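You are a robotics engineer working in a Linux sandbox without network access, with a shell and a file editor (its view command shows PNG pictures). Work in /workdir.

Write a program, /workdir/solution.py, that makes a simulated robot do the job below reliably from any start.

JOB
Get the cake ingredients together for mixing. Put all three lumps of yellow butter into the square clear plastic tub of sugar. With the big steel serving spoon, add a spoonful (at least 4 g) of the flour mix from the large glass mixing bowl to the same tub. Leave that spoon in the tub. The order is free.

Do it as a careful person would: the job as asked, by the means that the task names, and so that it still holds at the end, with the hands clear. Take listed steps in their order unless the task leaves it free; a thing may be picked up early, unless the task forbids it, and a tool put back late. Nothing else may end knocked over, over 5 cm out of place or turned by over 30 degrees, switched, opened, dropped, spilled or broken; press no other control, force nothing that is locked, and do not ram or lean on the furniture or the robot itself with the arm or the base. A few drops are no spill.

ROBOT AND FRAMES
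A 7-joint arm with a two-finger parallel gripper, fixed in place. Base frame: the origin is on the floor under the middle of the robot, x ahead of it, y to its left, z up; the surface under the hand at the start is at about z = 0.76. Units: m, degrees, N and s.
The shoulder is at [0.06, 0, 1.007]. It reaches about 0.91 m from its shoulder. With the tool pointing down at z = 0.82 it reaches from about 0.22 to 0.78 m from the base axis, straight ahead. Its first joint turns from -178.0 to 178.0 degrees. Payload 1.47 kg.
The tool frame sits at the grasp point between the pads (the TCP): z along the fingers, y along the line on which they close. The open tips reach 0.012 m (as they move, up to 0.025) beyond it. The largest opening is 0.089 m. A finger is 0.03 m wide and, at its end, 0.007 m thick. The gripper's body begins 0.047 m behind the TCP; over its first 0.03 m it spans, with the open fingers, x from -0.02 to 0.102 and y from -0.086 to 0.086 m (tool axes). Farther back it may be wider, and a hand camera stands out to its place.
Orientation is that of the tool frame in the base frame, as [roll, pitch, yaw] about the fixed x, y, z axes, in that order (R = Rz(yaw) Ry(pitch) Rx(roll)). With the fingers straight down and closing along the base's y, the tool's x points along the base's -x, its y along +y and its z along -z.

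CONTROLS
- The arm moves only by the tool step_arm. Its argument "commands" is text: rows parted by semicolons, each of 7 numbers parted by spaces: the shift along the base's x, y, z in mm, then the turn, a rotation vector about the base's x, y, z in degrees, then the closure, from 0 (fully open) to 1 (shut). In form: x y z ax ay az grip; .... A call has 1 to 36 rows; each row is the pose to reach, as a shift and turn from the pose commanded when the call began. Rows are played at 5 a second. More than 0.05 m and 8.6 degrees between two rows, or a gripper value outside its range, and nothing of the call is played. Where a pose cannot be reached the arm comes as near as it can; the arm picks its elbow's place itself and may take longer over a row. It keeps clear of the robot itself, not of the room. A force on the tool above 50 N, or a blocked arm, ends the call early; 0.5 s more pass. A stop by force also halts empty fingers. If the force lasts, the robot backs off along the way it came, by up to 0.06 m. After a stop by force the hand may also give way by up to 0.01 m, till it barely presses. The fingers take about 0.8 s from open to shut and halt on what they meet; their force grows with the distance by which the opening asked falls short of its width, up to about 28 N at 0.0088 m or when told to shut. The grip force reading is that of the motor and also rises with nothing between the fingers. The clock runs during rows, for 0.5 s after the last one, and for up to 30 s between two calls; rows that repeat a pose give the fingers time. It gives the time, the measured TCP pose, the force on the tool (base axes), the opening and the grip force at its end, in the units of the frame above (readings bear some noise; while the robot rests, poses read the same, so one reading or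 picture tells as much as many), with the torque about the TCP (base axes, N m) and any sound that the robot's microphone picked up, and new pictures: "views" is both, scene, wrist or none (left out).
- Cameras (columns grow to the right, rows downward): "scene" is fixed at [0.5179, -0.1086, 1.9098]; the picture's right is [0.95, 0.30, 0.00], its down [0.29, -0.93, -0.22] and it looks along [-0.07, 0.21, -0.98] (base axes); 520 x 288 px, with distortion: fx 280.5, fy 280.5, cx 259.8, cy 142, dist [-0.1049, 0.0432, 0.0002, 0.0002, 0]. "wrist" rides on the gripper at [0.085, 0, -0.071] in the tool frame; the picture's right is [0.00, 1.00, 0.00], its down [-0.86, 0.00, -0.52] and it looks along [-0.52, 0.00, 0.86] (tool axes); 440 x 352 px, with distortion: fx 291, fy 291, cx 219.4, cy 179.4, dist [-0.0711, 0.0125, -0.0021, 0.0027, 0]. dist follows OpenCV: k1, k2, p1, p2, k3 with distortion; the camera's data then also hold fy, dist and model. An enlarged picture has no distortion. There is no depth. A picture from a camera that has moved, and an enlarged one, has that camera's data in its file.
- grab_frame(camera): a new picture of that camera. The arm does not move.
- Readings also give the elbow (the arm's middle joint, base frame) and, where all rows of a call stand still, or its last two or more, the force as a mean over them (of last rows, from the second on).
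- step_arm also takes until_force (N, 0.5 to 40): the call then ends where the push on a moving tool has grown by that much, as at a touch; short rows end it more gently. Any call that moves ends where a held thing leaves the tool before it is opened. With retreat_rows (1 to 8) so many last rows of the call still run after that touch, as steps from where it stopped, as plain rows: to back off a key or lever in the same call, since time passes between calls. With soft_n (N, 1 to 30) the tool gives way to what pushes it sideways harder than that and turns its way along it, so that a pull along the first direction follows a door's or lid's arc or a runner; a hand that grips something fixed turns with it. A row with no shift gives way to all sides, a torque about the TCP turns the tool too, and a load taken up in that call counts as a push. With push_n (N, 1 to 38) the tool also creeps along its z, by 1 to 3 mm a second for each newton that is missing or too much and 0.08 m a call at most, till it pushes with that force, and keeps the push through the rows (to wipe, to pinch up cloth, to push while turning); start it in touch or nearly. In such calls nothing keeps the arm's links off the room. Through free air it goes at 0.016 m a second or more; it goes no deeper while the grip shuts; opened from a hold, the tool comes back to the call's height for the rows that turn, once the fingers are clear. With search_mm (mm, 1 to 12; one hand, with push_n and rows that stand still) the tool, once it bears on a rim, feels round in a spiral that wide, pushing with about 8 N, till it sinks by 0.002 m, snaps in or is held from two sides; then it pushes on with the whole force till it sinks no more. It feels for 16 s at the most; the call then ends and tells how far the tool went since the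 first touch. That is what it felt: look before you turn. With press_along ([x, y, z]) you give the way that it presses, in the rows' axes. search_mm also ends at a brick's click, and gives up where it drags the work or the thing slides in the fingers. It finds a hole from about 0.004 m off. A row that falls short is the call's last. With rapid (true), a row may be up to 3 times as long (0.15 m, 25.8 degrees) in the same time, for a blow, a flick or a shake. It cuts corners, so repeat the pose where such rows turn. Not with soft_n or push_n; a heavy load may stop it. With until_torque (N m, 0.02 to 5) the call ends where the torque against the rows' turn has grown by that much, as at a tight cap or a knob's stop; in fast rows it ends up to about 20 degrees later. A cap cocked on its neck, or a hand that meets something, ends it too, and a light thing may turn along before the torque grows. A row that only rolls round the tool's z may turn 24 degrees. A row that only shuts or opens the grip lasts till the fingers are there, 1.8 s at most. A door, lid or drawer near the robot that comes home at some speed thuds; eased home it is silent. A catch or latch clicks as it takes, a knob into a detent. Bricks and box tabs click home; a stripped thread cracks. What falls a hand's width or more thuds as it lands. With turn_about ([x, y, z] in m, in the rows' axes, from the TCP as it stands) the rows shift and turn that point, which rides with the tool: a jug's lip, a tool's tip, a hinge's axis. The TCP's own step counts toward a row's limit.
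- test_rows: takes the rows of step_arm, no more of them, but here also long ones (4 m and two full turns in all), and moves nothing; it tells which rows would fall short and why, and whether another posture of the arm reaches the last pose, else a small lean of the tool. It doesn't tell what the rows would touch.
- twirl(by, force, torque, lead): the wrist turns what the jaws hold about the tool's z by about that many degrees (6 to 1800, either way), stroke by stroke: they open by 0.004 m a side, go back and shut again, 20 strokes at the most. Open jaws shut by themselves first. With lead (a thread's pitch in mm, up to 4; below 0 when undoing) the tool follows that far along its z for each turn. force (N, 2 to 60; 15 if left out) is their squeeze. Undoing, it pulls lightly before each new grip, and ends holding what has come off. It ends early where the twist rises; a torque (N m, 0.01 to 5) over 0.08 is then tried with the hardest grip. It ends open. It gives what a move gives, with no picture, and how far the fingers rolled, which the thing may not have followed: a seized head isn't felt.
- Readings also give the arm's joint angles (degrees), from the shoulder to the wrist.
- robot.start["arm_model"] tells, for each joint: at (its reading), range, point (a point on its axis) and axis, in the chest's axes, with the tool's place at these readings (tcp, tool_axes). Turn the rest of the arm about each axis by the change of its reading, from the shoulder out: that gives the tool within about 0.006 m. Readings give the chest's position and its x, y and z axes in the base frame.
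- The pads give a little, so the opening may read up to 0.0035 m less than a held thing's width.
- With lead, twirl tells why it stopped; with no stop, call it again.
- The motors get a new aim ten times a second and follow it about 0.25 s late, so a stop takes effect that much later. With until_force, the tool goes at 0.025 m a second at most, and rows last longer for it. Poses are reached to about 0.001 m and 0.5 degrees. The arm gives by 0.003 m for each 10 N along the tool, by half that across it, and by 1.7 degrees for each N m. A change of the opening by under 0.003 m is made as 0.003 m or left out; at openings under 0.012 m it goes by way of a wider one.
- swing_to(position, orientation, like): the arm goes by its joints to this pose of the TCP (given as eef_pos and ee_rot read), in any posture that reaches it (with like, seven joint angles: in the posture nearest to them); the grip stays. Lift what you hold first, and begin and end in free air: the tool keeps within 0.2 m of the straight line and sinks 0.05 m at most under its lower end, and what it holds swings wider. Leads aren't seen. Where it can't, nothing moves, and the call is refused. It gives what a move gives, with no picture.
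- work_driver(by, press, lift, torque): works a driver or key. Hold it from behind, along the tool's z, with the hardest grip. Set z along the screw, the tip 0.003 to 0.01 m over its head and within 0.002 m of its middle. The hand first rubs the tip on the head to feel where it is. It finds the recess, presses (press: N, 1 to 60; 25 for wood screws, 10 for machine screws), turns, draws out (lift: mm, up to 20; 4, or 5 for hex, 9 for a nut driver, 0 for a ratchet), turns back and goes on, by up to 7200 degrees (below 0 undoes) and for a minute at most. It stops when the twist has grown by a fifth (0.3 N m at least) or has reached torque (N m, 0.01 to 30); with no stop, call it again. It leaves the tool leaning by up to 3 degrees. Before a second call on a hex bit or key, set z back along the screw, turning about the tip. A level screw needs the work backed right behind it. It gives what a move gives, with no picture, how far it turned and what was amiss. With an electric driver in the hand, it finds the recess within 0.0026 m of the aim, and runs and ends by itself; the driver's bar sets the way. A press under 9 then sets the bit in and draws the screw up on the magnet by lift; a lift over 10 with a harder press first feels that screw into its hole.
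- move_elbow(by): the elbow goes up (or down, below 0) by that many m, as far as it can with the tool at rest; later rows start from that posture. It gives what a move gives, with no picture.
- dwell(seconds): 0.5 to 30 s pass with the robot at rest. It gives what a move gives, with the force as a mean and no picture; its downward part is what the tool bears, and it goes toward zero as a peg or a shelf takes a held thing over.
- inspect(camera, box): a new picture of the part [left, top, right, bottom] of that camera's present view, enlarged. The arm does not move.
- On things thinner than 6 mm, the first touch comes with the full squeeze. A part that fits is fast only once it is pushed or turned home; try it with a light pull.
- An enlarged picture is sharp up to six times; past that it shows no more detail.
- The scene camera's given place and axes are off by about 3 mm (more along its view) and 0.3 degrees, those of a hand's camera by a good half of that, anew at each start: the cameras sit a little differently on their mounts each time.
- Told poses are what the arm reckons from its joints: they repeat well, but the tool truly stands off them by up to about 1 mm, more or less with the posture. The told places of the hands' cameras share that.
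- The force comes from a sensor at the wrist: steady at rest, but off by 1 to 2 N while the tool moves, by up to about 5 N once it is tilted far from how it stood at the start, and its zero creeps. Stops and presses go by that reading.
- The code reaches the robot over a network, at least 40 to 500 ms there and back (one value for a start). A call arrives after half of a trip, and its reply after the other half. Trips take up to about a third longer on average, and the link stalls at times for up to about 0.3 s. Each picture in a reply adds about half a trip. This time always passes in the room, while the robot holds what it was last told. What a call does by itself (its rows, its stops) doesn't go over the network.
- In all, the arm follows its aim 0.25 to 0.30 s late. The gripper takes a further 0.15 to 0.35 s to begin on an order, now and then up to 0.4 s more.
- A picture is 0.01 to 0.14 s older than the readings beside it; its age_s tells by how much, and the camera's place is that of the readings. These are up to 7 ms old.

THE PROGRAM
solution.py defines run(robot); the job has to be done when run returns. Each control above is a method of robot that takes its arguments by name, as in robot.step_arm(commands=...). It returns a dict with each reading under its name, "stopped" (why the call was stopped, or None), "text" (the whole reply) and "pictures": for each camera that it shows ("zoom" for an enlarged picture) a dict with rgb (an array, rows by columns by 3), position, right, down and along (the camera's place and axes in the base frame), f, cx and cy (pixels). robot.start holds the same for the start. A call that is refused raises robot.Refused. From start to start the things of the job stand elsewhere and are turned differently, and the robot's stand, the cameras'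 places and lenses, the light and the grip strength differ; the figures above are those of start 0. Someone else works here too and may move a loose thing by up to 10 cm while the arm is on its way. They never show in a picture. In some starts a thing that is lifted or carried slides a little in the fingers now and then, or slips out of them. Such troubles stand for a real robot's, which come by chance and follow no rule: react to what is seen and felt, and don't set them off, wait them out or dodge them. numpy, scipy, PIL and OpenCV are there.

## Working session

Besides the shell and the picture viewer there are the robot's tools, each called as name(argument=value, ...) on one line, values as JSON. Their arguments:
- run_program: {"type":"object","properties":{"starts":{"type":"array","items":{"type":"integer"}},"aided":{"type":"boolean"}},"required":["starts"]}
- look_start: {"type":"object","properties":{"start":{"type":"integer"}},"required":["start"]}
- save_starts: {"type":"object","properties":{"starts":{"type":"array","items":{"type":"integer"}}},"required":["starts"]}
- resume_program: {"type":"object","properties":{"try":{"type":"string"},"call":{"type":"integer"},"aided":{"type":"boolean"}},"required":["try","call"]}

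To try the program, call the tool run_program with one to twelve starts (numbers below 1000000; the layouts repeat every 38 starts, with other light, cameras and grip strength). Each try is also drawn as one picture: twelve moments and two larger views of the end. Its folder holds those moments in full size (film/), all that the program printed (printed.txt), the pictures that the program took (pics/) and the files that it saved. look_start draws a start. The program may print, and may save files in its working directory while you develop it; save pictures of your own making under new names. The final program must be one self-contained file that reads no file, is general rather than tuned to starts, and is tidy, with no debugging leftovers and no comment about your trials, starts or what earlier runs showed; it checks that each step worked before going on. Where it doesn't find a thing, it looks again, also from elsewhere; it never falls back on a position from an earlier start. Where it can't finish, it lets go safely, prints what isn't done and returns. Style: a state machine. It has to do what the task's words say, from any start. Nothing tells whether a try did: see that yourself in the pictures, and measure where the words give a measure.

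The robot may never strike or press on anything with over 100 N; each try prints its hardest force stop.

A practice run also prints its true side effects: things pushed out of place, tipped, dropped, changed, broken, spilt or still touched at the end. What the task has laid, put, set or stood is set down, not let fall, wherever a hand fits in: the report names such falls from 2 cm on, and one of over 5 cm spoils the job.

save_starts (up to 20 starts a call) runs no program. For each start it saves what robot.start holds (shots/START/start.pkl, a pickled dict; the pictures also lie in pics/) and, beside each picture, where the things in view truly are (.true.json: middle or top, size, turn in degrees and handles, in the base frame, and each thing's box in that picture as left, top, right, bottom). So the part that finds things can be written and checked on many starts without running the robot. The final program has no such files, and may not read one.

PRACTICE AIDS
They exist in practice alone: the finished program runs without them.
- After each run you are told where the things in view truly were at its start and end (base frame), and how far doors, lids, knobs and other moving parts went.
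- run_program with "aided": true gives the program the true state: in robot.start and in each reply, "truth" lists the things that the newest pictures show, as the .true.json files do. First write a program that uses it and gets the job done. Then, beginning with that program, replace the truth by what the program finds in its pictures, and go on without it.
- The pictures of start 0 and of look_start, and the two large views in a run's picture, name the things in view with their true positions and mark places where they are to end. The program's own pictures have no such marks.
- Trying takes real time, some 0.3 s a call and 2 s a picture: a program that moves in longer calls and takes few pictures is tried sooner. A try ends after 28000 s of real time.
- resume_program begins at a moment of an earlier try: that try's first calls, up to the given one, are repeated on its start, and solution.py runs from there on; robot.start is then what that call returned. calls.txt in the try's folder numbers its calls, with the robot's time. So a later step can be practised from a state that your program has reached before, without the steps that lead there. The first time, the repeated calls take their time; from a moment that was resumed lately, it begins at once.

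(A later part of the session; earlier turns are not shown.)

```bash
cd /workdir && cat src/c_view.py src/d_find.py
```

```text
# ---------------------------------------------------------------- seeing


class View:
    """A picture together with its camera."""

    def __init__(self, picture):
        self.rgb = picture["rgb"].astype(np.float32) / 255
        self.size = np.array(self.rgb.shape[1::-1])
        self.eye = np.array(picture["position"], float)
        self.axes = np.column_stack([picture["right"], picture["down"], picture["along"]])
        self.f = picture["f"]
        self.matrix = np.array([[self.f, 0, picture["cx"]], [0, picture.get("fy", self.f), picture["cy"]], [0, 0, 1]])
        self.dist = np.array(picture.get("dist", np.zeros(5)), float)

    def project(self, points):
        local = (points - self.eye) @ self.axes
        depth = np.maximum(local[..., 2], 1e-3)
        x, y = np.clip(local[..., 0] / depth, -1.5, 1.5), np.clip(local[..., 1] / depth, -1.5, 1.5)
        k1, k2, p1, p2, k3 = self.dist
        r2 = x * x + y * y
        gain = 1 + r2 * (k1 + r2 * (k2 + r2 * k3))
        bent = np.stack([x * gain + 2 * p1 * x * y + p2 * (r2 + 2 * x * x),
                         y * gain + 2 * p2 * x * y + p1 * (r2 + 2 * y * y)], -1)
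        return bent * np.diag(self.matrix)[:2] + self.matrix[:2, 2]

    def rays(self, pixels):
        flat = cv2.undistortPoints(np.reshape(pixels, (-1, 1, 2)).astype(float), self.matrix, self.dist)[:, 0]
        return normalised(np.column_stack([flat, np.ones(len(flat))]) @ self.axes.T)

    def at_level(self, pixel, z):
        ray = self.rays(pixel)[0]
        return self.eye + ray * (z - self.eye[2]) / min(ray[2], -1e-3)

    def contains(self, pixels, border=0):
        return ((pixels >= border) & (pixels <= self.size - 1 - border)).all(-1)

    def sample(self, image, points, outside=0.0):
        """Values of a one-channel image, of this picture's size, where it shows the points."""
        pixels = self.project(points)
        flat = pixels.reshape(-1, 2).T[::-1]
        return ndimage.map_coordinates(image, flat, np.float32, order=1, cval=outside).reshape(pixels.shape[:-1])

    def cover(self, *bodies):
        """A mask of what these bodies, each given as points, take up in the picture."""
        mask = np.zeros(self.rgb.shape[:2], np.float32)
        for points in bodies:
            cv2.fillConvexPoly(mask, cv2.convexHull(self.project(points).astype(np.int32)), 1.0)
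        return mask

    def smooth(self, sigma=0.8):
        return cv2.GaussianBlur(self.rgb, (0, 0), sigma)


class Plan:
    """A square, level map round a centre, on to which pictures are laid."""

    def __init__(self, centre, radius, step):
        self.step = step
        ticks = np.arange(-round(radius / step), round(radius / step) + 1) * step
        x, y = np.meshgrid(ticks, ticks)
        self.points = at_height(centre, 0) + np.stack([x, y, np.zeros_like(x)], -1)

    def lay(self, view, image, z):
        pixels = view.project(self.points + z * UP).astype(np.float32)
        return cv2.remap(image.astype(np.float32), pixels, None, cv2.INTER_LINEAR)

    def mean_over(self, image, offsets):
        """For each place, the mean of the map at these offsets from it."""
        cells = np.round(offsets[:, :2] / self.step).astype(int)
        half = np.abs(cells).max()
        kernel = np.zeros((2 * half + 1, 2 * half + 1), np.float32)
        np.add.at(kernel, (cells[:, 1] + half, cells[:, 0] + half), 1 / len(cells))
        return cv2.filter2D(image.astype(np.float32), -1, kernel, borderType=cv2.BORDER_CONSTANT)

    def peaks(self, score, spacing, least):
        """Row and column of the local maxima within reach, the highest first."""
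        top = (score == ndimage.maximum_filter(score, int(2 * spacing / self.step))) & (score > least)
        top &= np.linalg.norm(self.points, axis=-1) < REACH
        return sorted(map(tuple, np.argwhere(top)), key=lambda cell: -score[cell])


def disc(radius):
    return cv2.getStructuringElement(cv2.MORPH_ELLIPSE, (2 * int(round(radius)) + 1,) * 2)


def rings(*radii):
    return np.vstack([radius * toward(np.arange(0, 360, 6)) for radius in radii])


def ramp(values, low, high):
    return np.clip((values - low) / (high - low), 0, 1).astype(np.float32)


def edges(rgb):
    """For each colour, by what share it changes from one pixel to the next."""
    logs = np.log(rgb + 0.1)
    return np.hypot(cv2.Sobel(logs, -1, 1, 0), cv2.Sobel(logs, -1, 0, 1)) / 8


def climb(score, first, steps):
    """The values near the first ones that give the highest score, and that score."""
    simplex = np.vstack([np.zeros(len(first)), np.eye(len(first))])
    fit = minimize(lambda x: -score(first + x * steps), simplex[0], method="Nelder-Mead",
                   options={"initial_simplex": simplex, "xatol": 0.05, "fatol": 0.002})
    return first + fit.x * steps, -fit.fun


def hue(rgb):
    """From 0 for red to 1 for yellow; neither shade nor sheen changes it."""
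    red, green, blue = np.moveaxis(rgb, -1, 0)
    return (green - blue) / np.maximum(red - blue, 0.02)


def wood_mask(rgb):
    red, blue, tone = rgb[..., 0], rgb[..., 2], hue(rgb)
    return (red - blue > 0.13 * red + 0.02) & (tone > 0.1) & (tone < 0.62) & (red > 0.2)


def wood_median(rgb, values, usual):
    """The median of some values over the wood in a picture, which tells the picture's colour cast."""
    wood = wood_mask(rgb) & (rgb[..., 0] < 0.98)
    return np.median(values[wood]) if wood.mean() > 0.02 else usual


def yellowness(rgb):
    """How much yellower than the wood a pixel is: about 0.12 for butter, also where it is overexposed."""
    red, green, blue = np.moveaxis(rgb, -1, 0)
    table = wood_median(rgb, hue(rgb), 0.36)
    pale = ((red > 0.92 * green) & (red > blue)) * ramp(blue / (green + 0.01), 0.3, 0.45)
    blown = ramp(np.minimum(red, green), 0.93, 0.98) * ramp(green - blue, 0.0, 0.04)
    return np.maximum(pale * (green - blue - table * (red - blue)) / (red + 0.1), 0.13 * blown).astype(np.float32)


def butter_mask(rgb):
    """Pixels that are yellow, or so bright that no colour is left."""
    return (yellowness(rgb) > 0.05) | ((rgb[..., :2].min(-1) > 0.9) & (rgb[..., 1] > rgb[..., 2] - 0.01))


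def greyness(rgb):
    """Near 1 for flour, sugar and steel; near 0 for wood and for dark or coloured things."""
    spread = (rgb.max(-1) - rgb.min(-1)) / (rgb.max(-1) + 0.02)
    return ramp(spread, 0.45, 0.25) * ramp(rgb.max(-1), 0.2, 0.3)


def likely_places(view, hidden):
    """Places in the scene picture that look like lumps, like the tub and like the bowl, the likeliest first."""
    plan = Plan(np.zeros(2), REACH + 0.1, 0.005)

    def ranked(score, z, spacing, least):
        places = [at_height(plan.points[cell], z) for cell in plan.peaks(score, spacing, least)]
        return [place for place in places if not hidden(place)]

    rgb = plan.lay(view, view.rgb, TABLE + 0.026)
    yellow, around = yellowness(rgb), rings(0.04, 0.048)
    wood = wood_mask(rgb) & (yellow < 0.06)
    wood_around = plan.mean_over(wood, around)
    core = cv2.blur(cv2.erode(rgb[..., 1], disc(1)), (3, 3))
    brighter = core * wood_around / (plan.mean_over(rgb[..., 1] * wood, around) + 0.01)
    lump = cv2.GaussianBlur(yellow, (0, 0), 1.4) - np.maximum(plan.mean_over(yellow, around), 0)
    lump *= ramp(wood_around, 0.2, 0.8) * ramp(brighter, 1.0, 1.5)

    rgb = plan.lay(view, view.rgb, TABLE + 0.07)
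    cool = ramp(rgb[..., 2] / (rgb[..., 0] + 0.02), 0.3, 0.9) * ramp(rgb[..., 2] / (rgb[..., 0] + 0.02), 1.4, 1.2)
    around = rings(0.1, 0.11)
    tub = plan.mean_over(cool, rings(0.015, 0.03, 0.045)) - plan.mean_over(cool, around)
    tub *= plan.mean_over(wood_mask(rgb), around) * plan.mean_over(greyness(rgb), rings(0.015, 0.03, 0.045))

    rgb = plan.lay(view, view.rgb, FLOUR)
    flour = greyness(rgb) * (rgb[..., 0] > 0.93 * rgb.max(-1))
    bowl = plan.mean_over(flour, rings(0.02, 0.04, 0.06, 0.075)) ** 2 - plan.mean_over(flour, rings(0.125, 0.14))
    return ranked(lump, TABLE + 0.024, 0.022, 0.03), ranked(tub, TUB_RIM, 0.07, 0.03), ranked(bowl, FLOUR, 0.1, 0.3)


def find_tub(view, near, radius, screens=()):
    """The tub within the radius of a place, found by the outer edge of its pale rim; None if it is not there.

    The screens are bodies that hide a part of the picture.
    """
    lip, half = TUB_RIM - 0.005, 0.0642
    hidden = cv2.dilate(view.cover(*screens), disc(3))
    rgb = view.smooth()
    blue = np.log(rgb[..., 2] + 0.1)
    coolness = np.log(rgb[..., 2] + 0.1) - np.log(rgb[..., 0] + 0.1)
    coolness += max(-0.72 - wood_median(rgb, coolness, -0.8), 0)

    def share(values, band=0.0015):
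        middle = np.array([values[0], values[1], values[3]])
        on, out = (middle + Tub.outline(values[2], half + side * band) for side in (-1, 1))
        brighter = np.tanh((view.sample(blue, on, np.nan) - view.sample(blue, out, np.nan)) / 0.3)
        pale = ramp(np.abs(view.sample(coolness, on) - 0.03), 0.45, 0.25)
        seen = 1 - view.sample(hidden, on)
        return np.mean(np.nan_to_num(brighter * pale) * seen) / max(seen.mean(), 0.55) - ((values[3] - lip) / 0.03) ** 2

    plan = Plan(near, radius + 0.09, 0.002)
    laid, yaws = plan.lay(view, np.clip(blue, -1.2, 0) + np.clip(coolness, -0.6, 0.1), lip), np.arange(0, 90, 6)
    scores = np.array([plan.mean_over(laid, Tub.outline(yaw, half - 0.003))
                       - plan.mean_over(laid, Tub.outline(yaw, half + 0.003)) for yaw in yaws])
    within = np.linalg.norm((plan.points - near)[..., :2], axis=-1) < radius
    starts = [np.array([*plan.points[cell][:2], yaws[scores[(..., *cell)].argmax()], lip])
              for cell in plan.peaks(scores.max(0) * within, 0.008, 0.0)[:15]]
    if not starts:
        return None
    steps = np.array([0.002, 0.002, 3, 0.003])
    rough, _ = climb(lambda values: share(values, 0.003), max(starts, key=lambda values: share(values, 0.003)), steps)
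    values, score = climb(share, rough, steps / 2)
    return Tub(at_height(values, TUB_RIM), wrap(values[2], 90)) if score > 0.42 else None


def find_lumps(view):
    """Sightings of everything on the table with a lump's colour, size, shape and smooth face."""
    rgb, z = view.smooth(0.7), TABLE + 0.024
    yellow, rough = yellowness(rgb), edges(rgb)[..., 1]
    bright = rgb[..., 1] / wood_median(rgb, rgb[..., 1], 0.35)
    mask = ndimage.binary_fill_holes(ndimage.binary_opening(butter_mask(rgb), disc(1)))
    depth = ndimage.distance_transform_edt(mask)
    labels, _ = ndimage.label(mask)
    found = []
    for label, box in enumerate(ndimage.find_objects(labels), 1):
        blob = labels[box] == label
        corner = np.array([box[1].start, box[0].start])
        place = view.at_level(corner + np.array(blob.shape[::-1]) / 2, z)
        scale = view.f / ((place - view.eye) @ view.axes[:, 2])
        thickest = depth[box][blob].max()
        if not 0.011 < thickest / scale < 0.04:
            continue
        cores, count = ndimage.label(blob & (depth[box] > 0.7 * thickest))
        owner = cores[tuple(ndimage.distance_transform_edt(cores == 0, return_indices=True)[1])]
        for core in range(1, count + 1):
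            part = np.pad(blob & (owner == core), 1).astype(np.uint8)
            part = cv2.morphologyEx(part, cv2.MORPH_OPEN, disc(0.4 * thickest))[1:-1, 1:-1] > 0
            pixels = np.argwhere(part)[:, ::-1] + corner
            if not 0.0007 < len(pixels) / scale**2 < 0.0042 or np.mean(yellow[box][part] > 0.075) < 0.3:
                continue
            face = part & (depth[box] > 0.004 * scale)
            if rough[box][face].mean() * scale > 46 or np.median(bright[box][face]) < 0.85:
                continue
            outline = cv2.convexHull(pixels.astype(np.int32))[:, 0]
            if len(pixels) > 0.85 * cv2.contourArea(outline):
                found.append(Sighting(view, outline, view.at_level(pixels.mean(0), z)))
    return found


@dataclass
class Sighting:
    """A lump's outline in one picture."""

    view: View
    outline: np.ndarray
    centre: np.ndarray

    def planes(self):
        """Outward normals of planes through the camera that touch the outline."""
        rays = self.view.rays(self.outline)
        middle = normalised(rays.mean(0))
        first = normalised(np.cross(middle, self.view.axes[:, 1]))
        sideways = toward(np.arange(0, 360, 12))[:, :2] @ np.array([first, np.cross(middle, first)])
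        spread = (rays / (rays @ middle)[:, None]) @ sideways.T
        whole = self.view.contains(self.outline[spread.argmax(0)], border=2)
        return normalised(sideways - np.outer(spread.max(0) + 0.5 / self.view.f, middle))[whole]

    def lump(self):
        """The rounded block on the table that touches these planes; it is taken to be about as tall as long."""
        normals = self.planes()

        def block(values):
            height = 1.08 * max(values[3:])
            return Lump(at_height(values, TABLE + height), 1000 * values[2], (*values[3:], height))

        def misses(values):
            guess = block(values)
            gaps = normals @ (guess.centre - self.view.eye) + guess.extent(normals)
            return 1000 * np.r_[gaps, 0.2 * (values[3:] - 0.021)]

        fits = [least_squares(misses, [*self.centre[:2], yaw / 1000, 0.023, 0.019], loss="soft_l1", x_scale=0.001)
                for yaw in (0, 45, 90, 135)]
        return block(min(fits, key=lambda fit: fit.cost).x)


def find_bowl(view, near, radius):
    """The likeliest middle of the glass bowl's rim within the radius of a place, and how well it fits."""
    rgb = view.smooth()
    blue = np.log(rgb[..., 2] + 0.1)

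    def share(values, band):
        on, out = (values + rings(BOWL_RADIUS + side * band) for side in (-1, 1))
        step = view.sample(blue, on, np.nan) - view.sample(blue, out, np.nan)
        return np.mean(np.nan_to_num(np.tanh(step / 0.15))) - ((values[2] - BOWL_RIM) / 0.03) ** 2

    plan = Plan(near, radius + 0.12, 0.002)
    laid = plan.lay(view, np.clip(blue, -1.2, 0), BOWL_RIM)
    scores = plan.mean_over(laid, rings(BOWL_RADIUS - 0.003)) - plan.mean_over(laid, rings(BOWL_RADIUS + 0.003))
    within = np.linalg.norm((plan.points - near)[..., :2], axis=-1) < radius
    starts = [at_height(plan.points[cell], BOWL_RIM) for cell in plan.peaks(scores * within, 0.006, 0.0)[:15]]
    rough = max(starts + [at_height(near, BOWL_RIM)], key=lambda values: share(values, 0.003))
    values, score = climb(lambda values: share(values, 0.002), rough, np.full(3, 0.002))
    return at_height(values, BOWL_RIM), score


class Handle:
    """Tells how well the spoon's handle, a pale strip that widens toward its end, fits a picture."""

    STATIONS = np.arange(-0.03, 0.115, 0.005)

    def __init__(self, view):
        self.view = view
        self.blue = np.log(view.smooth(0.7)[..., 2] + 0.1)

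    def shade(self, points):
        return self.view.sample(self.blue, points, np.nan)

    def sides(self, spoon, stations=STATIONS, shifts=np.zeros(3)):
        """How much paler it is than what lies on both sides; one value for each shift of the spoon."""
        half = spoon.half_width(stations)
        across = np.vstack([np.outer([-0.6, -0.3, 0, 0.3, 0.6], half), half + 0.0012, -half - 0.0012])
        shades = self.shade(shifts[..., None, None, :] + spoon.point(stations, across))
        steps = shades[..., :5, :].mean(-2, keepdims=True) - shades[..., 5:, :]
        return np.nan_to_num(np.tanh(steps / 0.3)).mean((-2, -1))

    def match(self, spoon):
        across = np.array([[-0.003], [0], [0.003]])
        before, beyond = (self.shade(spoon.point(spoon.END - 0.001 + side * np.arange(0.001, 0.008, 0.001), across))
                          for side in (-1, 1))
        return 0.8 * self.sides(spoon) + 0.2 * np.nan_to_num(np.tanh((before.mean() - beyond.mean()) / 0.6))


def find_spoon(view, bowl):
    """The likeliest spoon that stands in the bowl with its handle on the rim, and how well it fits."""
    handle = Handle(view)

    def resting(values):
        return Spoon.resting(bowl, BOWL_RADIUS - 0.006, TABLE + 0.006, *values)

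    def fit(values):
        return handle.match(resting(values)) - ((values[2] - 0.07) / 0.14) ** 2

    guesses = []
    for heading in range(0, 360, 3):
        offsets = np.arange(-0.03, 0.031, 0.002)
        scores = handle.sides(resting((heading, 0, 0.07)), handle.STATIONS[:-4:2], np.outer(offsets, toward(heading + 90)))
        guesses.append((scores.max(), heading, offsets[scores.argmax()]))
    starts = [np.array([heading, offset, station]) for _, heading, offset in sorted(guesses)[-4:]
              for station in np.arange(0.012, 0.105, 0.004)]
    values, score = climb(fit, max(starts, key=fit), np.array([2, 0.002, 0.003]))
    return resting(values), score


def find_load(view, pose, hold, least=0.52):
    """How the spoon, which may have slid from this hold, sits in the fingers; None if it carries no flour.

    Between the fingers the head mirrors the shaded foot of a heap, as a dark band right behind the bright neck.
    """
    shade = np.log(view.smooth(0.7).max(-1) + 0.05)
    across = np.arange(-0.004, 0.0041, 0.001)[:, None, None] + np.array([[-0.002], [0], [0.002]])

    def darkening(guess):
        neck, band = (view.sample(shade, guess.spoon(pose).point(np.arange(*stations, 0.002), across), np.nan)
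                      for stations in ((-0.046, -0.028), (-0.056, -0.05)))
        return np.nan_to_num(neck.mean((1, 2), keepdims=True) - band).mean((1, 2)).max()

    best = max(map(SpoonHold, np.arange(hold.pitch - 9, 38, 0.5)), key=darkening)
    return best if darkening(best) > least else None


def shows_handle(view, tub, heading):
    """Whether a strip as wide as the handle, and unlike what lies on both sides, stands out of the tub this way."""
    stations = np.arange(0.06, 0.116, 0.004)
    half = Spoon.half_width(stations)
    across = np.vstack([np.outer([-0.7, 0, 0.7], half), half + 0.003, -half - 0.003])
    guesses = grid(heading + np.arange(-24, 25, 6), np.arange(-0.03, 0.031, 0.002), (0.01, 0.03, 0.05))
    points = np.array([Spoon.resting(tub.centre, 0.064, SUGAR + 0.01, *guess).point(stations, across) for guess in guesses])
    colours = np.stack([view.sample(channel, points, np.nan) for channel in np.log(view.smooth(0.7) + 0.1).transpose(2, 0, 1)], -1)
    from_sides = np.linalg.norm(colours[:, :3, None] - colours[:, None, 3:], axis=-1).mean(1).min(1)
    between_sides = np.linalg.norm(colours[:, 3] - colours[:, 4], axis=-1)
    return np.nan_to_num(np.tanh((from_sides - 0.5 * between_sides) / 0.25)).mean(-1).max() > 0.6


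def shows_butter(view, lump):
    """Whether the picture shows butter where the lump should be, be it upright or on its side."""
    core = at_height(lump.centre, TABLE + 0.018) + [0.5, 0.5, 0.3] * (lump.surface() - lump.centre)
    return view.sample(butter_mask(view.smooth()).astype(np.float32), core).mean() > 0.7


def butter_in(view, tub):
    """Places on the tub's floor that the picture shows covered with butter, one for each 0.25 square cm."""
    places = tub.spot(0, 0, SUGAR + 0.028) + grid(*[np.arange(-0.07, 0.071, 0.005)] * 2, [0])
    places = places[tub.outside_wall(places) < 0.004]
    return places[view.sample(yellowness(view.smooth(1.5)), places) > 0.06]


def clutter(view, but_for=None):
    """Where the picture shows anything but smooth wood and the one given lump, with a margin."""
    rgb = view.smooth()
    taken = (~wood_mask(rgb) | (edges(rgb).max(-1) > 0.07) | (yellowness(rgb) > 0.06)).astype(np.uint8)
    margin = 0.005 * view.f / (view.eye[2] - TABLE)
    if but_for is not None:
        outline = cv2.convexHull(view.project(but_for.surface()).astype(np.int32))
        cv2.fillConvexPoly(taken, outline, 0)
        cv2.polylines(taken, [outline], True, 0, int(2 * margin) + 4)
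    return cv2.dilate(cv2.morphologyEx(taken, cv2.MORPH_CLOSE, disc(2 * margin)), disc(margin)).astype(np.float32)
```

```bash
cd /workdir && cat src/e_plan.py src/f_job.py
```

```text
# ---------------------------------------------------------------- planning


def cheapest(options, feasible, what):
    """The first feasible option in the order of cost; options are (cost, option) pairs."""
    for _, option in sorted(options, key=lambda pair: pair[0]):
        if feasible(option):
            return option
    raise Trouble(f"no way was found to {what}")


def plan_overlook(model, target, distance):
    """A pose high above the table from which the wrist camera sees the target."""
    azimuth = model.azimuth(target)
    poses = [Pose.viewing(target, distance, azimuth, lean) for lean in (20, 5, 35, 50, 65)]
    return cheapest(enumerate(model.raised(pose, TRAVEL + 0.02) for pose in poses), model.reaches, "look there")


@dataclass
class Grip:
    """The pose in which the jaws close on a lump of this width, and the pose from which they come to it."""

    pose: Pose
    entry: Pose
    width: float


def plan_lump_grip(model, lump, views, tub, bowl):
    """The grip across a narrow side of the lump that keeps the hand farthest from everything else.

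    A lump is widest at its foot, so the fingers go down almost to the table. One at the edge of the reach is taken
    with the arm stretched out toward it and the TCP a little short of it.
    """
    masks = [(view, clutter(view, lump)) for view in views]
    azimuth = model.azimuth(lump.centre)
    usual = grid(lump.yaw + np.arange(0, 360, 15), (-30, -15, 0, 15, 25, 35, 45, 55), [0])
    stretched = grid(azimuth + np.arange(-20, 21, 10), [58], (0, 0.005, 0.01, 0.015))
    options = []
    for heading, lean, short in np.vstack([usual, stretched]):
        turn, skew = abs(wrap(heading - azimuth)), abs(wrap(heading - lump.yaw, 90))
        width = 2 * lump.extent(toward(heading + 90))
        if turn > 150 or width > 0.068:
            continue
        points = np.vstack([hand_points(width + JAW_ROOM), finger_points(width)])
        pose = Pose(lump.centre - short * toward(heading), heading, lean)
        pose = pose.shifted((TABLE + 0.005 - pose.to_base(points)[:, 2].min()) * UP)
        awkward = (60 * max(width - 0.042, 0) + skew / 25 + (lump.slant(toward(heading + 90)) / 10) ** 2
                   + abs(lean - 10) / 50 + (turn / 130) ** 2 + short / 0.004)
        for rise, length in ((90, 0.055), (70, 0.14), (110, 0.14)):
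            way = toward(heading, rise)
            swept = (pose.to_base(points) + np.outer(np.arange(0, 0.15, 0.02), way)[:, None]).reshape(-1, 3)
            room = min(tub.clearance(swept).min(), 1.0 if bowl is None else bowl_clearance(bowl, swept).min())
            if room < 0.003:
                continue
            covered = np.array([view.sample(mask, swept, 1.0) for view, mask in masks])
            exposed = np.interp(swept[:, 2] - TABLE, (0.06, 0.14, 0.23, 0.26), (1, 0.5, 0.2, 0))
            hidden = covered.min(0) * exposed
            risk = 2 * hidden.max() + 30 * hidden.mean() + 5 * (covered * exposed).mean() + 10 * ramp(room, 0.016, 0)
            options.append((awkward + risk + abs(rise - 90) / 15, Grip(pose, pose.shifted(length * way), width)))
    return cheapest(options, lambda grip: model.reaches(grip.pose, grip.entry.shifted(0.025 * UP)), "grip the lump")


def lowest_clear(tub, points, margin):
    """How far points above the tub can go straight down before they come within the margin of its wall."""
    drops = np.arange(0, 0.25, 0.002)
    clear = tub.clearance(points - drops[:, None, None] * UP).min(-1) >= margin
    return drops[np.argmin(clear) - 1] if not clear.all() else drops[-1]


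def plan_release(model, tub, headings, held, gap, butter, spoon_heading):
    """The pose with one of these headings that brings the held lump (points in tool axes) lowest over a free part
    of the tub's floor, away from the corner that the spoon's tip will need."""
    hand = hand_points(gap + RELEASE_ROOM)
    options = []
    for heading, lean, distance in grid(headings, range(-20, 21, 10), np.arange(-0.03, 0.031, 0.01)):
        turn = abs(wrap(heading - model.azimuth(tub.centre)))
        if turn > 140:
            continue
        high = Pose.holding(held.mean(0), tub.spot(heading, distance, TRAVEL), heading, lean)
        lump = high.to_base(held)
        drop = min(lowest_clear(tub, high.to_base(hand), 0.004), lowest_clear(tub, lump, 0.004))
        fall = lump[:, 2].min() - drop - SUGAR
        crowd = np.sum(np.linalg.norm((butter - lump.mean(0))[:, :2], axis=1) < 0.028)
        in_the_way = 0 if spoon_heading is None else max(-distance * toward(heading) @ toward(spoon_heading), 0)
        cost = 100 * fall + 0.02 * crowd - 30 * abs(distance) + 80 * in_the_way + (turn / 200) ** 2
        if fall < 0.08:
            options.append((cost, high.shifted(-drop * UP)))
    return cheapest(options, lambda pose: model.reaches(pose, pose.shifted(0.1 * UP)), "lower the lump into the tub")


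def within_reach(model, hold, station, place, heading, tilt):
    """The pose that brings a station of the spoon to a place, tilted no more beyond this than the reach demands."""
    poses = (hold.pose(station, place, heading, tilt + more) for more in range(0, 31, 3))
    return cheapest(enumerate(poses), model.reaches, "reach there with the spoon")


def plan_spoon_grip(model, spoon):
    """The hold and its pose. A tool that leans less than the spoon has the head in its camera's view."""
    def feasible(option):
        hold, pose = option
        return model.reaches(pose, pose.backed(0.06), hold.pose(Spoon.HEAD, dug_out(spoon), spoon.heading, SCOOPED))

    holds = [SpoonHold(pitch) for pitch in range(6, -9, -2)]
    poses = [hold.pose(hold.STATION, spoon.point(hold.STATION), spoon.heading, spoon.tilt) for hold in holds]
    return cheapest(enumerate(zip(holds, poses)), feasible, "grip the spoon")


def dug_out(spoon):
    """Where the head of a spoon that is stuck in the flour comes out of it."""
    return at_height(spoon.point(Spoon.HEAD) - 0.025 * toward(spoon.heading), BOWL_RIM)


def plan_dig(model, hold, pose):
    """Poses that draw the buried head up and out of the flour until the spoon is nearly level."""
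    spoon = hold.spoon(pose)
    places, tilts = np.linspace(spoon.point(Spoon.HEAD), dug_out(spoon), 4), np.linspace(spoon.tilt, SCOOPED, 4)
    return [within_reach(model, hold, Spoon.HEAD, place, spoon.heading, tilt) for place, tilt in zip(places[1:], tilts[1:])]


def plan_plunge(model, hold, bowl, heading):
    """Poses that take the held spoon's tip from above the bowl steeply into the flour, and push it on
    under the flour until the handle is down on the rim. The first pose has a spoon within the bowl however far it
    has swivelled down in the fingers."""
    steps = ((-0.07, 0.125, SETTLE), (0.02, 0.085, 52), (-0.012, 0.016, 52), (-0.056, 0.014, 34))
    return [within_reach(model, hold, Spoon.TIP, at_height(bowl + distance * toward(heading), TABLE + height), heading, tilt)
            for distance, height, tilt in steps]


def over_bowl(model, bowl):
    return at_height(bowl - 0.045 * toward(model.azimuth(bowl)), CARRY)


def plan_turn(model, hold, pose, bowl, heading, tilt=SETTLE):
    """Poses that raise the spoon's head over the bowl and turn the spoon about it to this heading."""
    azimuth = model.azimuth(bowl)
    first, last = (azimuth + wrap(one - azimuth) for one in (pose.heading, heading))
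    return [within_reach(model, hold, Spoon.HEAD, over_bowl(model, bowl), one, tilt)
            for one in np.linspace(first, last, int(abs(last - first) / 20) + 2)]


def plan_carry(model, hold, start, tub, heading):
    """Poses that take the spoon's head from a place straight to above the tub, as level as they can."""
    places = np.linspace(start, tub.spot(heading, -0.022, CARRY), 4)
    return [within_reach(model, hold, Spoon.HEAD, place, heading, LEVEL) for place in places]


def plan_pour(model, hold, tub, heading):
    """From flat to steep within the tub: the head sinks below the rim as it tilts."""
    steps = ((-0.042, 0.0, 12), (-0.04, -0.02, 24), (-0.038, -0.04, 40), (-0.035, -0.05, 60))
    return [within_reach(model, hold, Spoon.TIP, tub.spot(heading, distance, TUB_RIM + height), heading, tilt)
            for distance, height, tilt in steps]


def plan_heading(model, hold, bowl, tub, butter):
    """The corner of the tub over which the handle is to point, so that the spoon gets there as level as it can
    and its tip finds room; None if the flour can't be brought there."""
    start, options = over_bowl(model, tub.centre if bowl is None else bowl), []
    for heading in tub.corners():
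        turns = [wrap(heading - model.azimuth(place)) for place in (start, tub.centre)]
        if max(np.abs(turns)) > 150:
            continue
        try:
            tilt = hold.steepest(plan_carry(model, hold, start, tub, heading))
            plan_pour(model, hold, tub, heading)
        except Trouble:
            continue
        crowd = np.sum(np.linalg.norm((butter - tub.spot(heading, -0.04, 0))[:, :2], axis=1) < 0.022)
        options.append((tilt / 10 + (tilt / 12) ** 2 + crowd / 25 + abs(abs(turns[0]) - 70) / 90, heading))
    return min(options)[1] if options else None


def plan_spoon_rest(model, tub, hold, heading):
    """The pose, as near as the hand allows to how the spoon will lie, that brings its tip down to the sugar."""
    hand, outline = hand_points(SPOON_GAP), hold.outline()
    options = []
    for distance, tilt in grid(np.arange(-0.052, -0.029, 0.004), range(40, 63, 2)):
        high = hold.pose(Spoon.TIP, tub.spot(heading, distance, TUB_RIM), heading, tilt)
        drop = min(lowest_clear(tub, high.to_base(hand), 0.004), lowest_clear(tub, high.to_base(outline), 0.0),
                   TUB_RIM - SUGAR + 0.005)
        low = high.shifted(-drop * UP)
        options.append((hold.spoon(low).centre[2] - drop, low))
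    return cheapest(options, model.reaches, "stand the spoon in the tub")


def plan_spoon_lean(tub, hold, pose):
    """From a pose with the spoon's tip down, the one that leans it as far toward the rim as the hand allows."""
    hand, outline, spoon = hand_points(SPOON_GAP), hold.outline(), hold.spoon(pose)
    for tilt in np.arange(spoon.tilt, 30, -1.0):
        lower = hold.pose(Spoon.TIP, spoon.point(Spoon.TIP), spoon.heading, tilt)
        upper = lower.to_base(outline[outline[:, 0] > -0.03])
        if tub.clearance(lower.to_base(hand)).min() < 0.003 or tub.clearance(upper).min() < 0.003:
            break
        pose = lower
    return pose


# ---------------------------------------------------------------- the job


class Job:
    """The state machine. Each state is a method that does one step, checks it and returns the next state."""

    MOST_TROUBLES = 16
    MOST_MISSES = 4  # at one place of a lump
    MOST_REFILLS = 3

    def __init__(self, robot):
        self.robot = robot
        self.arm = Arm(robot)
        self.model = self.arm.model
        self.scene = View(robot.start["pictures"]["scene"])
        self.work = self.model.azimuth(self.scene.at_level(self.scene.size / 2, TABLE))
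        self.tub = self.bowl = self.spoon = self.lump = self.target = self.grip = None
        self.held = None  # points on the lump in the fingers, in tool axes
        self.hold = None  # how the spoon sits in the fingers
        self.butter = np.zeros((0, 3))
        self.missed = []  # places where a lump could not be taken, once for each time
        self.troubles = self.refills = self.lumps_in = self.lumps_lost = 0
        self.slipped = False  # a lump has left the fingers, and it may have fallen into the tub
        self.flour_in = self.spoon_in = False

    def run(self):
        state = self.survey
        while state:
            try:
                state = state()
            except (Trouble, self.robot.Refused) as trouble:
                print(f"{state.__name__}: {trouble}")
                self.troubles += 1
                if self.troubles < self.MOST_TROUBLES:
                    state = self.recover
                else:
                    state = self.give_up if self.troubles == self.MOST_TROUBLES else None
        self.report()

    def report(self):
        undone = [f"{LUMPS - self.lumps_in} of the lumps of butter"] * (self.lumps_in < LUMPS)
        undone += ["a spoonful of flour"] * (not self.flour_in) + ["the spoon"] * (not self.spoon_in)
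        if undone:
            print(f"Not done. Not known to be in the tub: {', '.join(undone)}.")
        else:
            print("Done: the butter, a spoonful of flour and the spoon are in the tub.")

    # -------- looking round

    @property
    def wants_lump(self):
        return self.held is None and self.hold is None and self.lumps_in + self.lumps_lost < LUMPS

    def misses(self, place):
        return sum(level_gap(place, other) < 0.03 for other in self.missed)

    def park(self, side):
        """Take the hand so far round from the work, out of the scene camera's way."""
        azimuth = float(np.clip(self.work + side * (1 if self.work > -30 else -1), -130, 110))
        place = at_height(self.model.shoulder + 0.42 * toward(azimuth), TABLE + 0.34)
        self.arm.travel(Pose(place, azimuth, 10), TRAVEL + 0.04)
        self.arm.raise_elbow()

    def take_stock(self, camera):
        """Note where a new picture shows the tub, the bowl and the next lump; returns the next state, if it is clear."""
        view = self.arm.look(camera)
        if camera == "scene":
            self.scene = view
        lumps, tubs, bowls = likely_places(
            view, lambda place: camera == "scene" and self.model.hidden(self.arm.angles, view.eye, place))

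        def closer(places, radius):
            views = (self.arm.enlarge(camera, view, place, radius) if camera == "scene" else view for place in places)
            return ((place, near) for place, near in zip(places, views) if near is not None)

        for place, near in closer(([self.tub.centre] if self.tub else []) + tubs[:5], 0.15):
            if tub := find_tub(near, place, 0.11):
                butter = butter_in(near, tub)
                if self.slipped and len(butter) > len(self.butter) + 18:
                    self.lumps_in += 1
                self.tub, self.butter, self.slipped = tub, butter, False
                break
        for place, near in closer(bowls[:5] if self.bowl is None else [], 0.18):
            bowl, score = find_bowl(near, place, 0.06)
            if score + find_spoon(near, bowl)[1] > 0.9:
                self.bowl = bowl
                break
        lumps = [place for place in lumps if self.wants_lump and self.target is None and self.misses(place) < self.MOST_MISSES
                 and (self.tub is None or self.tub.outside_wall(place) > 0.015)]
        for place, near in closer(sorted(lumps[:5], key=self.misses), 0.07):
            if any(level_gap(one.centre, place) < 0.03 for one in find_lumps(near)):
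                self.target = place
                break
        return self.next_step()

    def next_step(self):
        if self.tub is None:
            return None
        if self.held is not None:
            return self.carry_lump
        if self.wants_lump:
            return None if self.target is None else self.size_up_lump
        return None if self.bowl is None else self.size_up_spoon

    def survey(self):
        """With the arm aside, look over the table with the scene camera."""
        self.target = None
        self.park(-80)
        return self.take_stock("scene") or self.search

    def search(self):
        """Look again with the arm on the other side, then with the wrist camera behind the tub and all over the table."""
        self.park(80)
        if state := self.take_stock("scene"):
            return state
        places = [self.tub.spot(bearing(self.tub.centre - self.scene.eye), 0.1, TABLE)] if self.tub else []
        for radius, turns in ((0.72, (60, 30, 0, -30, -60)), (0.42, (-50, 0, 50))):
            places += [at_height(self.model.shoulder + radius * toward(self.work + turn), TABLE) for turn in turns]
        if self.held is None:
            self.arm.ask_gap(OPENING)
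        for place in places:
            self.arm.travel(plan_overlook(self.model, place, 0.45), TRAVEL + 0.08)
            if state := self.take_stock("wrist"):
                return state
        if self.tub and self.wants_lump:
            print("search: no more butter that can be taken is to be seen on the table")
            self.lumps_lost = LUMPS - self.lumps_in
            return self.survey
        print(f"search: the {'bowl with the spoon' if self.tub else 'tub'} is not to be seen")
        return self.give_up

    # -------- the butter

    def size_up_lump(self):
        """Look at the lump from above, after a miss from another side, and choose the grip."""
        aside = (0.0, 0.08, -0.08)[self.misses(self.target) % 3] * toward(self.model.azimuth(self.target) + 90)
        self.arm.ask_gap(OPENING)
        self.arm.travel(plan_overlook(self.model, self.target + aside, 0.32))
        self.arm.raise_elbow()
        view = self.arm.look("wrist")
        self.tub = find_tub(view, self.tub.centre, 0.02) or self.tub
        near = [one for one in find_lumps(view)
                if level_gap(one.centre, self.target) < 0.13 and self.tub.outside_wall(one.centre) > 0.01]
        if not near:
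            raise Trouble("no lump lies where one was expected")
        self.lump = min(near, key=lambda one: level_gap(one.centre, self.target)).lump()
        self.target = self.lump.centre
        self.grip = plan_lump_grip(self.model, self.lump, [self.scene, view], self.tub, self.bowl)
        return self.grip_lump

    def grip_lump(self):
        """Lower the open jaws round the lump, see that it is between them, and close them gently."""
        grip = self.grip
        self.arm.ask_gap(grip.width + JAW_ROOM)
        self.arm.travel(grip.entry)
        if not self.arm.feel(grip.pose, 3.0):
            self.arm.move(grip.entry, speed=0.06)
            raise Trouble("the fingers met something on their way round the lump")
        if not shows_butter(self.arm.look("wrist"), self.lump):
            self.arm.move(grip.entry, speed=0.06)
            raise Trouble("the lump is not between the fingers")
        self.arm.close_gently(grip.width + 0.007)
        self.held = grip.pose.to_tool(self.lump.surface())
        self.arm.move(grip.pose.shifted(0.008 * UP), speed=0.03)
        self.keep_lump()
        self.arm.move(grip.entry, speed=0.08)
        return self.carry_lump

    def keep_lump(self):
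        """Make sure that the lump is still in the fingers, and take up any slack."""
        if self.arm.squeeze < 0.8:
            raise Trouble("the lump has left the fingers")
        if self.arm.squeeze < SLACK:
            self.arm.set_gap(self.arm.asked - Arm.LEAST_STEP)

    def release_pose(self, headings):
        spoon_heading = plan_heading(self.model, SpoonHold(8.0), self.bowl, self.tub, self.butter)
        return plan_release(self.model, self.tub, headings, self.held, self.arm.gap, self.butter, spoon_heading)

    def carry_lump(self):
        """Bring the lump over the tub and find the tub from close by."""
        self.keep_lump()
        release = self.release_pose(self.tub.corners())
        self.arm.travel(replace(release, p=at_height(release.p, TRAVEL)))
        self.keep_lump()
        self.tub = find_tub(self.arm.look("wrist"), self.tub.centre, 0.12)
        return self.release_lump if self.tub else self.survey

    def release_lump(self):
        """Lower the lump into the tub as far as the hand fits, let go, and see that it lies there."""
        release = self.release_pose([self.tub.corner_near(self.arm.pose.heading)])
        self.arm.travel(replace(release, p=at_height(release.p, TUB_RIM + 0.05)), TUB_RIM + 0.06)
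        self.arm.feel(release, 2.5)
        if self.arm.pose.to_base(self.held)[:, 2].min() > TUB_RIM - 0.012:
            raise Trouble("the lump met something before it was in the tub")
        self.arm.set_gap(self.arm.gap + RELEASE_ROOM)
        self.held = None
        self.arm.move(replace(release, p=at_height(self.arm.pose.p, TRAVEL)), speed=0.08)
        if not len(butter_in(self.arm.look("wrist"), self.tub)):
            raise Trouble("no butter shows in the tub")
        self.lumps_in += 1
        return self.survey

    # -------- the flour and the spoon

    def size_up_spoon(self):
        """Look down on the bowl and find the spoon in it."""
        self.arm.ask_gap(OPENING)
        for distance, inward in ((0.3, -0.02), (0.36, 0.04)):
            self.arm.travel(plan_overlook(self.model, self.bowl - inward * toward(self.model.azimuth(self.bowl)), distance))
            self.arm.raise_elbow()
            view = self.arm.look("wrist")
            bowl, rim_score = find_bowl(view, self.bowl, 0.12)
            self.spoon, score = find_spoon(view, bowl)
            if rim_score > 0.25 and score > 0.42:
                self.bowl = bowl
                return self.grip_spoon
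        self.bowl = None
        raise Trouble("the spoon is not to be seen in the bowl")

    def grip_spoon(self):
        """Take the handle by its edges, near the spoon's middle."""
        hold, pose = plan_spoon_grip(self.model, self.spoon)
        self.arm.ask_gap(SPOON_GAP)
        self.arm.travel(pose.backed(0.05))
        if not self.arm.feel(pose, 3.0):
            raise Trouble("the fingers met something on their way round the handle")
        self.arm.set_gap(0.0)
        self.hold = hold
        self.keep_spoon()
        return self.scoop

    def keep_spoon(self):
        if not 0.004 < self.arm.gap < 0.018:
            raise Trouble("the handle is not in the fingers")

    def shows_flour(self, view, **strictness):
        """Whether a wrist picture shows flour on the spoon; if so, note how the spoon sits in the fingers now."""
        self.keep_spoon()
        hold = find_load(view, Pose.of(*self.arm.measured()), self.hold, **strictness)
        self.hold = hold or self.hold
        return hold is not None

    def well_filled(self, poses):
        """Whether there is flour on the spoon, and it has not been tilted too far in these poses."""
        return self.shows_flour(self.arm.look("wrist")) and self.hold.steepest(poses) < SPILLING

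    def scoop(self):
        """Draw the buried head up through the flour, so that it comes out heaped."""
        dig = plan_dig(self.model, self.hold, self.arm.pose)
        self.arm.move(*dig, speed=0.025, turn_rate=12)
        return self.level_spoon if self.well_filled(dig[-1:]) else self.refill

    def level_spoon(self):
        """Over the bowl, let loose flour drop off, turn the spoon the way that it will pour, and level it."""
        hold = self.hold
        heading = plan_heading(self.model, hold, self.bowl, self.tub, self.butter)
        if heading is None:
            return self.refill
        carry = plan_carry(self.model, hold, over_bowl(self.model, self.bowl), self.tub, heading)
        if hold.steepest(carry) > STEEP and self.refills < self.MOST_REFILLS - 1:
            return self.refill
        settle = np.clip(hold.steepest(carry) + 10, SETTLE, SPILLING - 6)
        turn = plan_turn(self.model, hold, self.arm.pose, self.bowl, heading, settle)
        self.arm.move(*turn, carry[0], speed=0.08, turn_rate=30)
        if not self.well_filled(turn):
            return self.refill
        return self.level_spoon if self.hold.pitch > hold.pitch + 4 else self.carry_spoon

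    def carry_spoon(self):
        """Carry the spoon straight to the tub, and look at both from there."""
        spoon = self.hold.spoon(self.arm.pose)
        self.arm.move(*plan_carry(self.model, self.hold, spoon.point(Spoon.HEAD), self.tub, spoon.heading), speed=0.1)
        view = self.arm.look("wrist")
        if not self.shows_flour(view, least=0.38):
            raise Trouble("the flour is no longer on the spoon")
        outline = self.hold.outline()
        screens = [self.arm.pose.to_base(points) for points in (finger_points(self.arm.gap), outline[outline[:, 0] > 0])]
        tub = find_tub(view, self.tub.centre, 0.12, screens)
        if tub is None:
            raise Trouble("the tub is not under the spoon")
        self.tub = tub
        return self.pour

    def pour(self):
        """Tip the flour off within the tub, and once more if it clings."""
        spoon = self.hold.spoon(self.arm.pose)
        heading = self.tub.corner_near(spoon.heading)
        above = plan_carry(self.model, self.hold, spoon.point(Spoon.HEAD), self.tub, heading)[-1]
        tipping = plan_pour(self.model, self.hold, self.tub, heading)
        for poses, turn_rate in (([above, *tipping], 18), (tipping[-2:], 40)):
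            self.arm.move(*poses, speed=0.04, turn_rate=turn_rate)
            self.arm.rest(1.0)
            self.keep_spoon()
            self.flour_in = find_load(self.arm.look("wrist"), self.arm.pose, self.hold) is None
            if self.flour_in:
                break
        return self.leave_spoon

    def let_go_of_spoon(self):
        self.arm.set_gap(SPOON_GAP)
        self.spoon, self.hold = self.hold.spoon(self.arm.pose), None
        self.arm.move(self.arm.pose.backed(0.03).shifted(0.02 * UP), speed=0.06)
        self.arm.rise(0.09)

    def put_spoon_back(self, heading):
        """Push the spoon deep into the flour, with its handle this way, and lean it on the bowl's rim."""
        *above, deep, leaning = plan_plunge(self.model, self.hold, self.bowl, heading)
        turn = plan_turn(self.model, self.hold, self.arm.pose, self.bowl, heading)
        self.arm.move(*turn, *above, speed=0.08, turn_rate=30)
        if not self.arm.feel(deep, 4.0):
            self.arm.rise(0.01)
            self.arm.feel(replace(leaning, p=at_height(leaning.p, self.arm.pose.p[2] - 0.01)), 4.0)
        self.arm.feel(leaning, 4.0)
        self.let_go_of_spoon()

    def refill(self):
        """Stand the spoon in a fresh part of the flour, to take it anew."""
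        self.refills += 1
        if self.refills > self.MOST_REFILLS:
            print("refill: no spoonful of flour could be brought to the tub")
            return self.give_up
        azimuth = self.model.azimuth(self.bowl)
        away = -np.sign(wrap(bearing(self.tub.centre - self.bowl) - azimuth))
        self.put_spoon_back(azimuth + away * (80 if self.refills % 2 else 10))
        return self.size_up_spoon

    def leave_spoon(self):
        """Stand the spoon's tip on what is in the tub, lean the handle toward the rim and let go."""
        rest = plan_spoon_rest(self.model, self.tub, self.hold, self.arm.pose.heading)
        self.arm.move(rest.shifted(0.065 * UP), speed=0.04, turn_rate=18)
        self.arm.feel(rest, 1.5)
        self.arm.feel(plan_spoon_lean(self.tub, self.hold, self.arm.pose), 1.5)
        self.let_go_of_spoon()
        return self.check

    def check(self):
        """With the hand clear, see that the spoon has stayed in the tub."""
        self.arm.ask_gap(OPENING)
        for distance, sideways in ((0.32, 0.0), (0.36, 0.06), (0.36, -0.06)):
            place = self.tub.spot(self.model.azimuth(self.tub.centre) + 90, sideways, TUB_RIM)
            self.arm.travel(plan_overlook(self.model, place, distance), TRAVEL + 0.08)
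            self.spoon_in = shows_handle(self.arm.look("wrist"), self.tub, self.spoon.heading)
            if self.spoon_in:
                break
        return None

    # -------- when a step has failed

    def recover(self):
        """Go on from what the fingers hold now."""
        self.arm.rest(1.0)
        if self.hold is not None and self.arm.gap > 0.004:
            if self.flour_in:
                return self.leave_spoon
            if self.hold.spoon(self.arm.pose).point(Spoon.TIP)[2] < TUB_RIM + 0.01:
                self.arm.rise(0.07)
            self.arm.move(*plan_turn(self.model, self.hold, self.arm.pose, self.bowl, self.arm.pose.heading), speed=0.1)
            self.take_stock("scene")
            return self.level_spoon
        if self.hold is not None and self.tub.outside_wall(self.hold.spoon(self.arm.pose).point(Spoon.HEAD)) < 0:
            self.let_go_of_spoon()
            return self.check
        if self.held is not None and self.arm.squeeze > 0.8:
            return self.carry_lump
        if self.target is not None:
            self.missed.append(self.target)
        self.slipped = self.held is not None
        self.held = self.hold = None
        self.arm.set_gap(max(self.arm.gap + RELEASE_ROOM, SPOON_GAP))
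        if self.arm.pose.p[2] < TRAVEL:
            self.arm.rise(0.07)
        return self.survey

    def give_up(self):
        """Put back whatever is held, and take the hand clear."""
        if self.held is not None:
            self.arm.travel(self.grip.entry)
            self.arm.feel(self.grip.pose, 2.5)
        elif self.hold is not None:
            self.put_spoon_back(self.model.azimuth(self.bowl))
        self.arm.set_gap(max(self.arm.gap + RELEASE_ROOM, SPOON_GAP))
        self.held = self.hold = None
        self.arm.rise(0.07)
        self.park(-80)
        return None


def run(robot):
    Job(robot).run()
```

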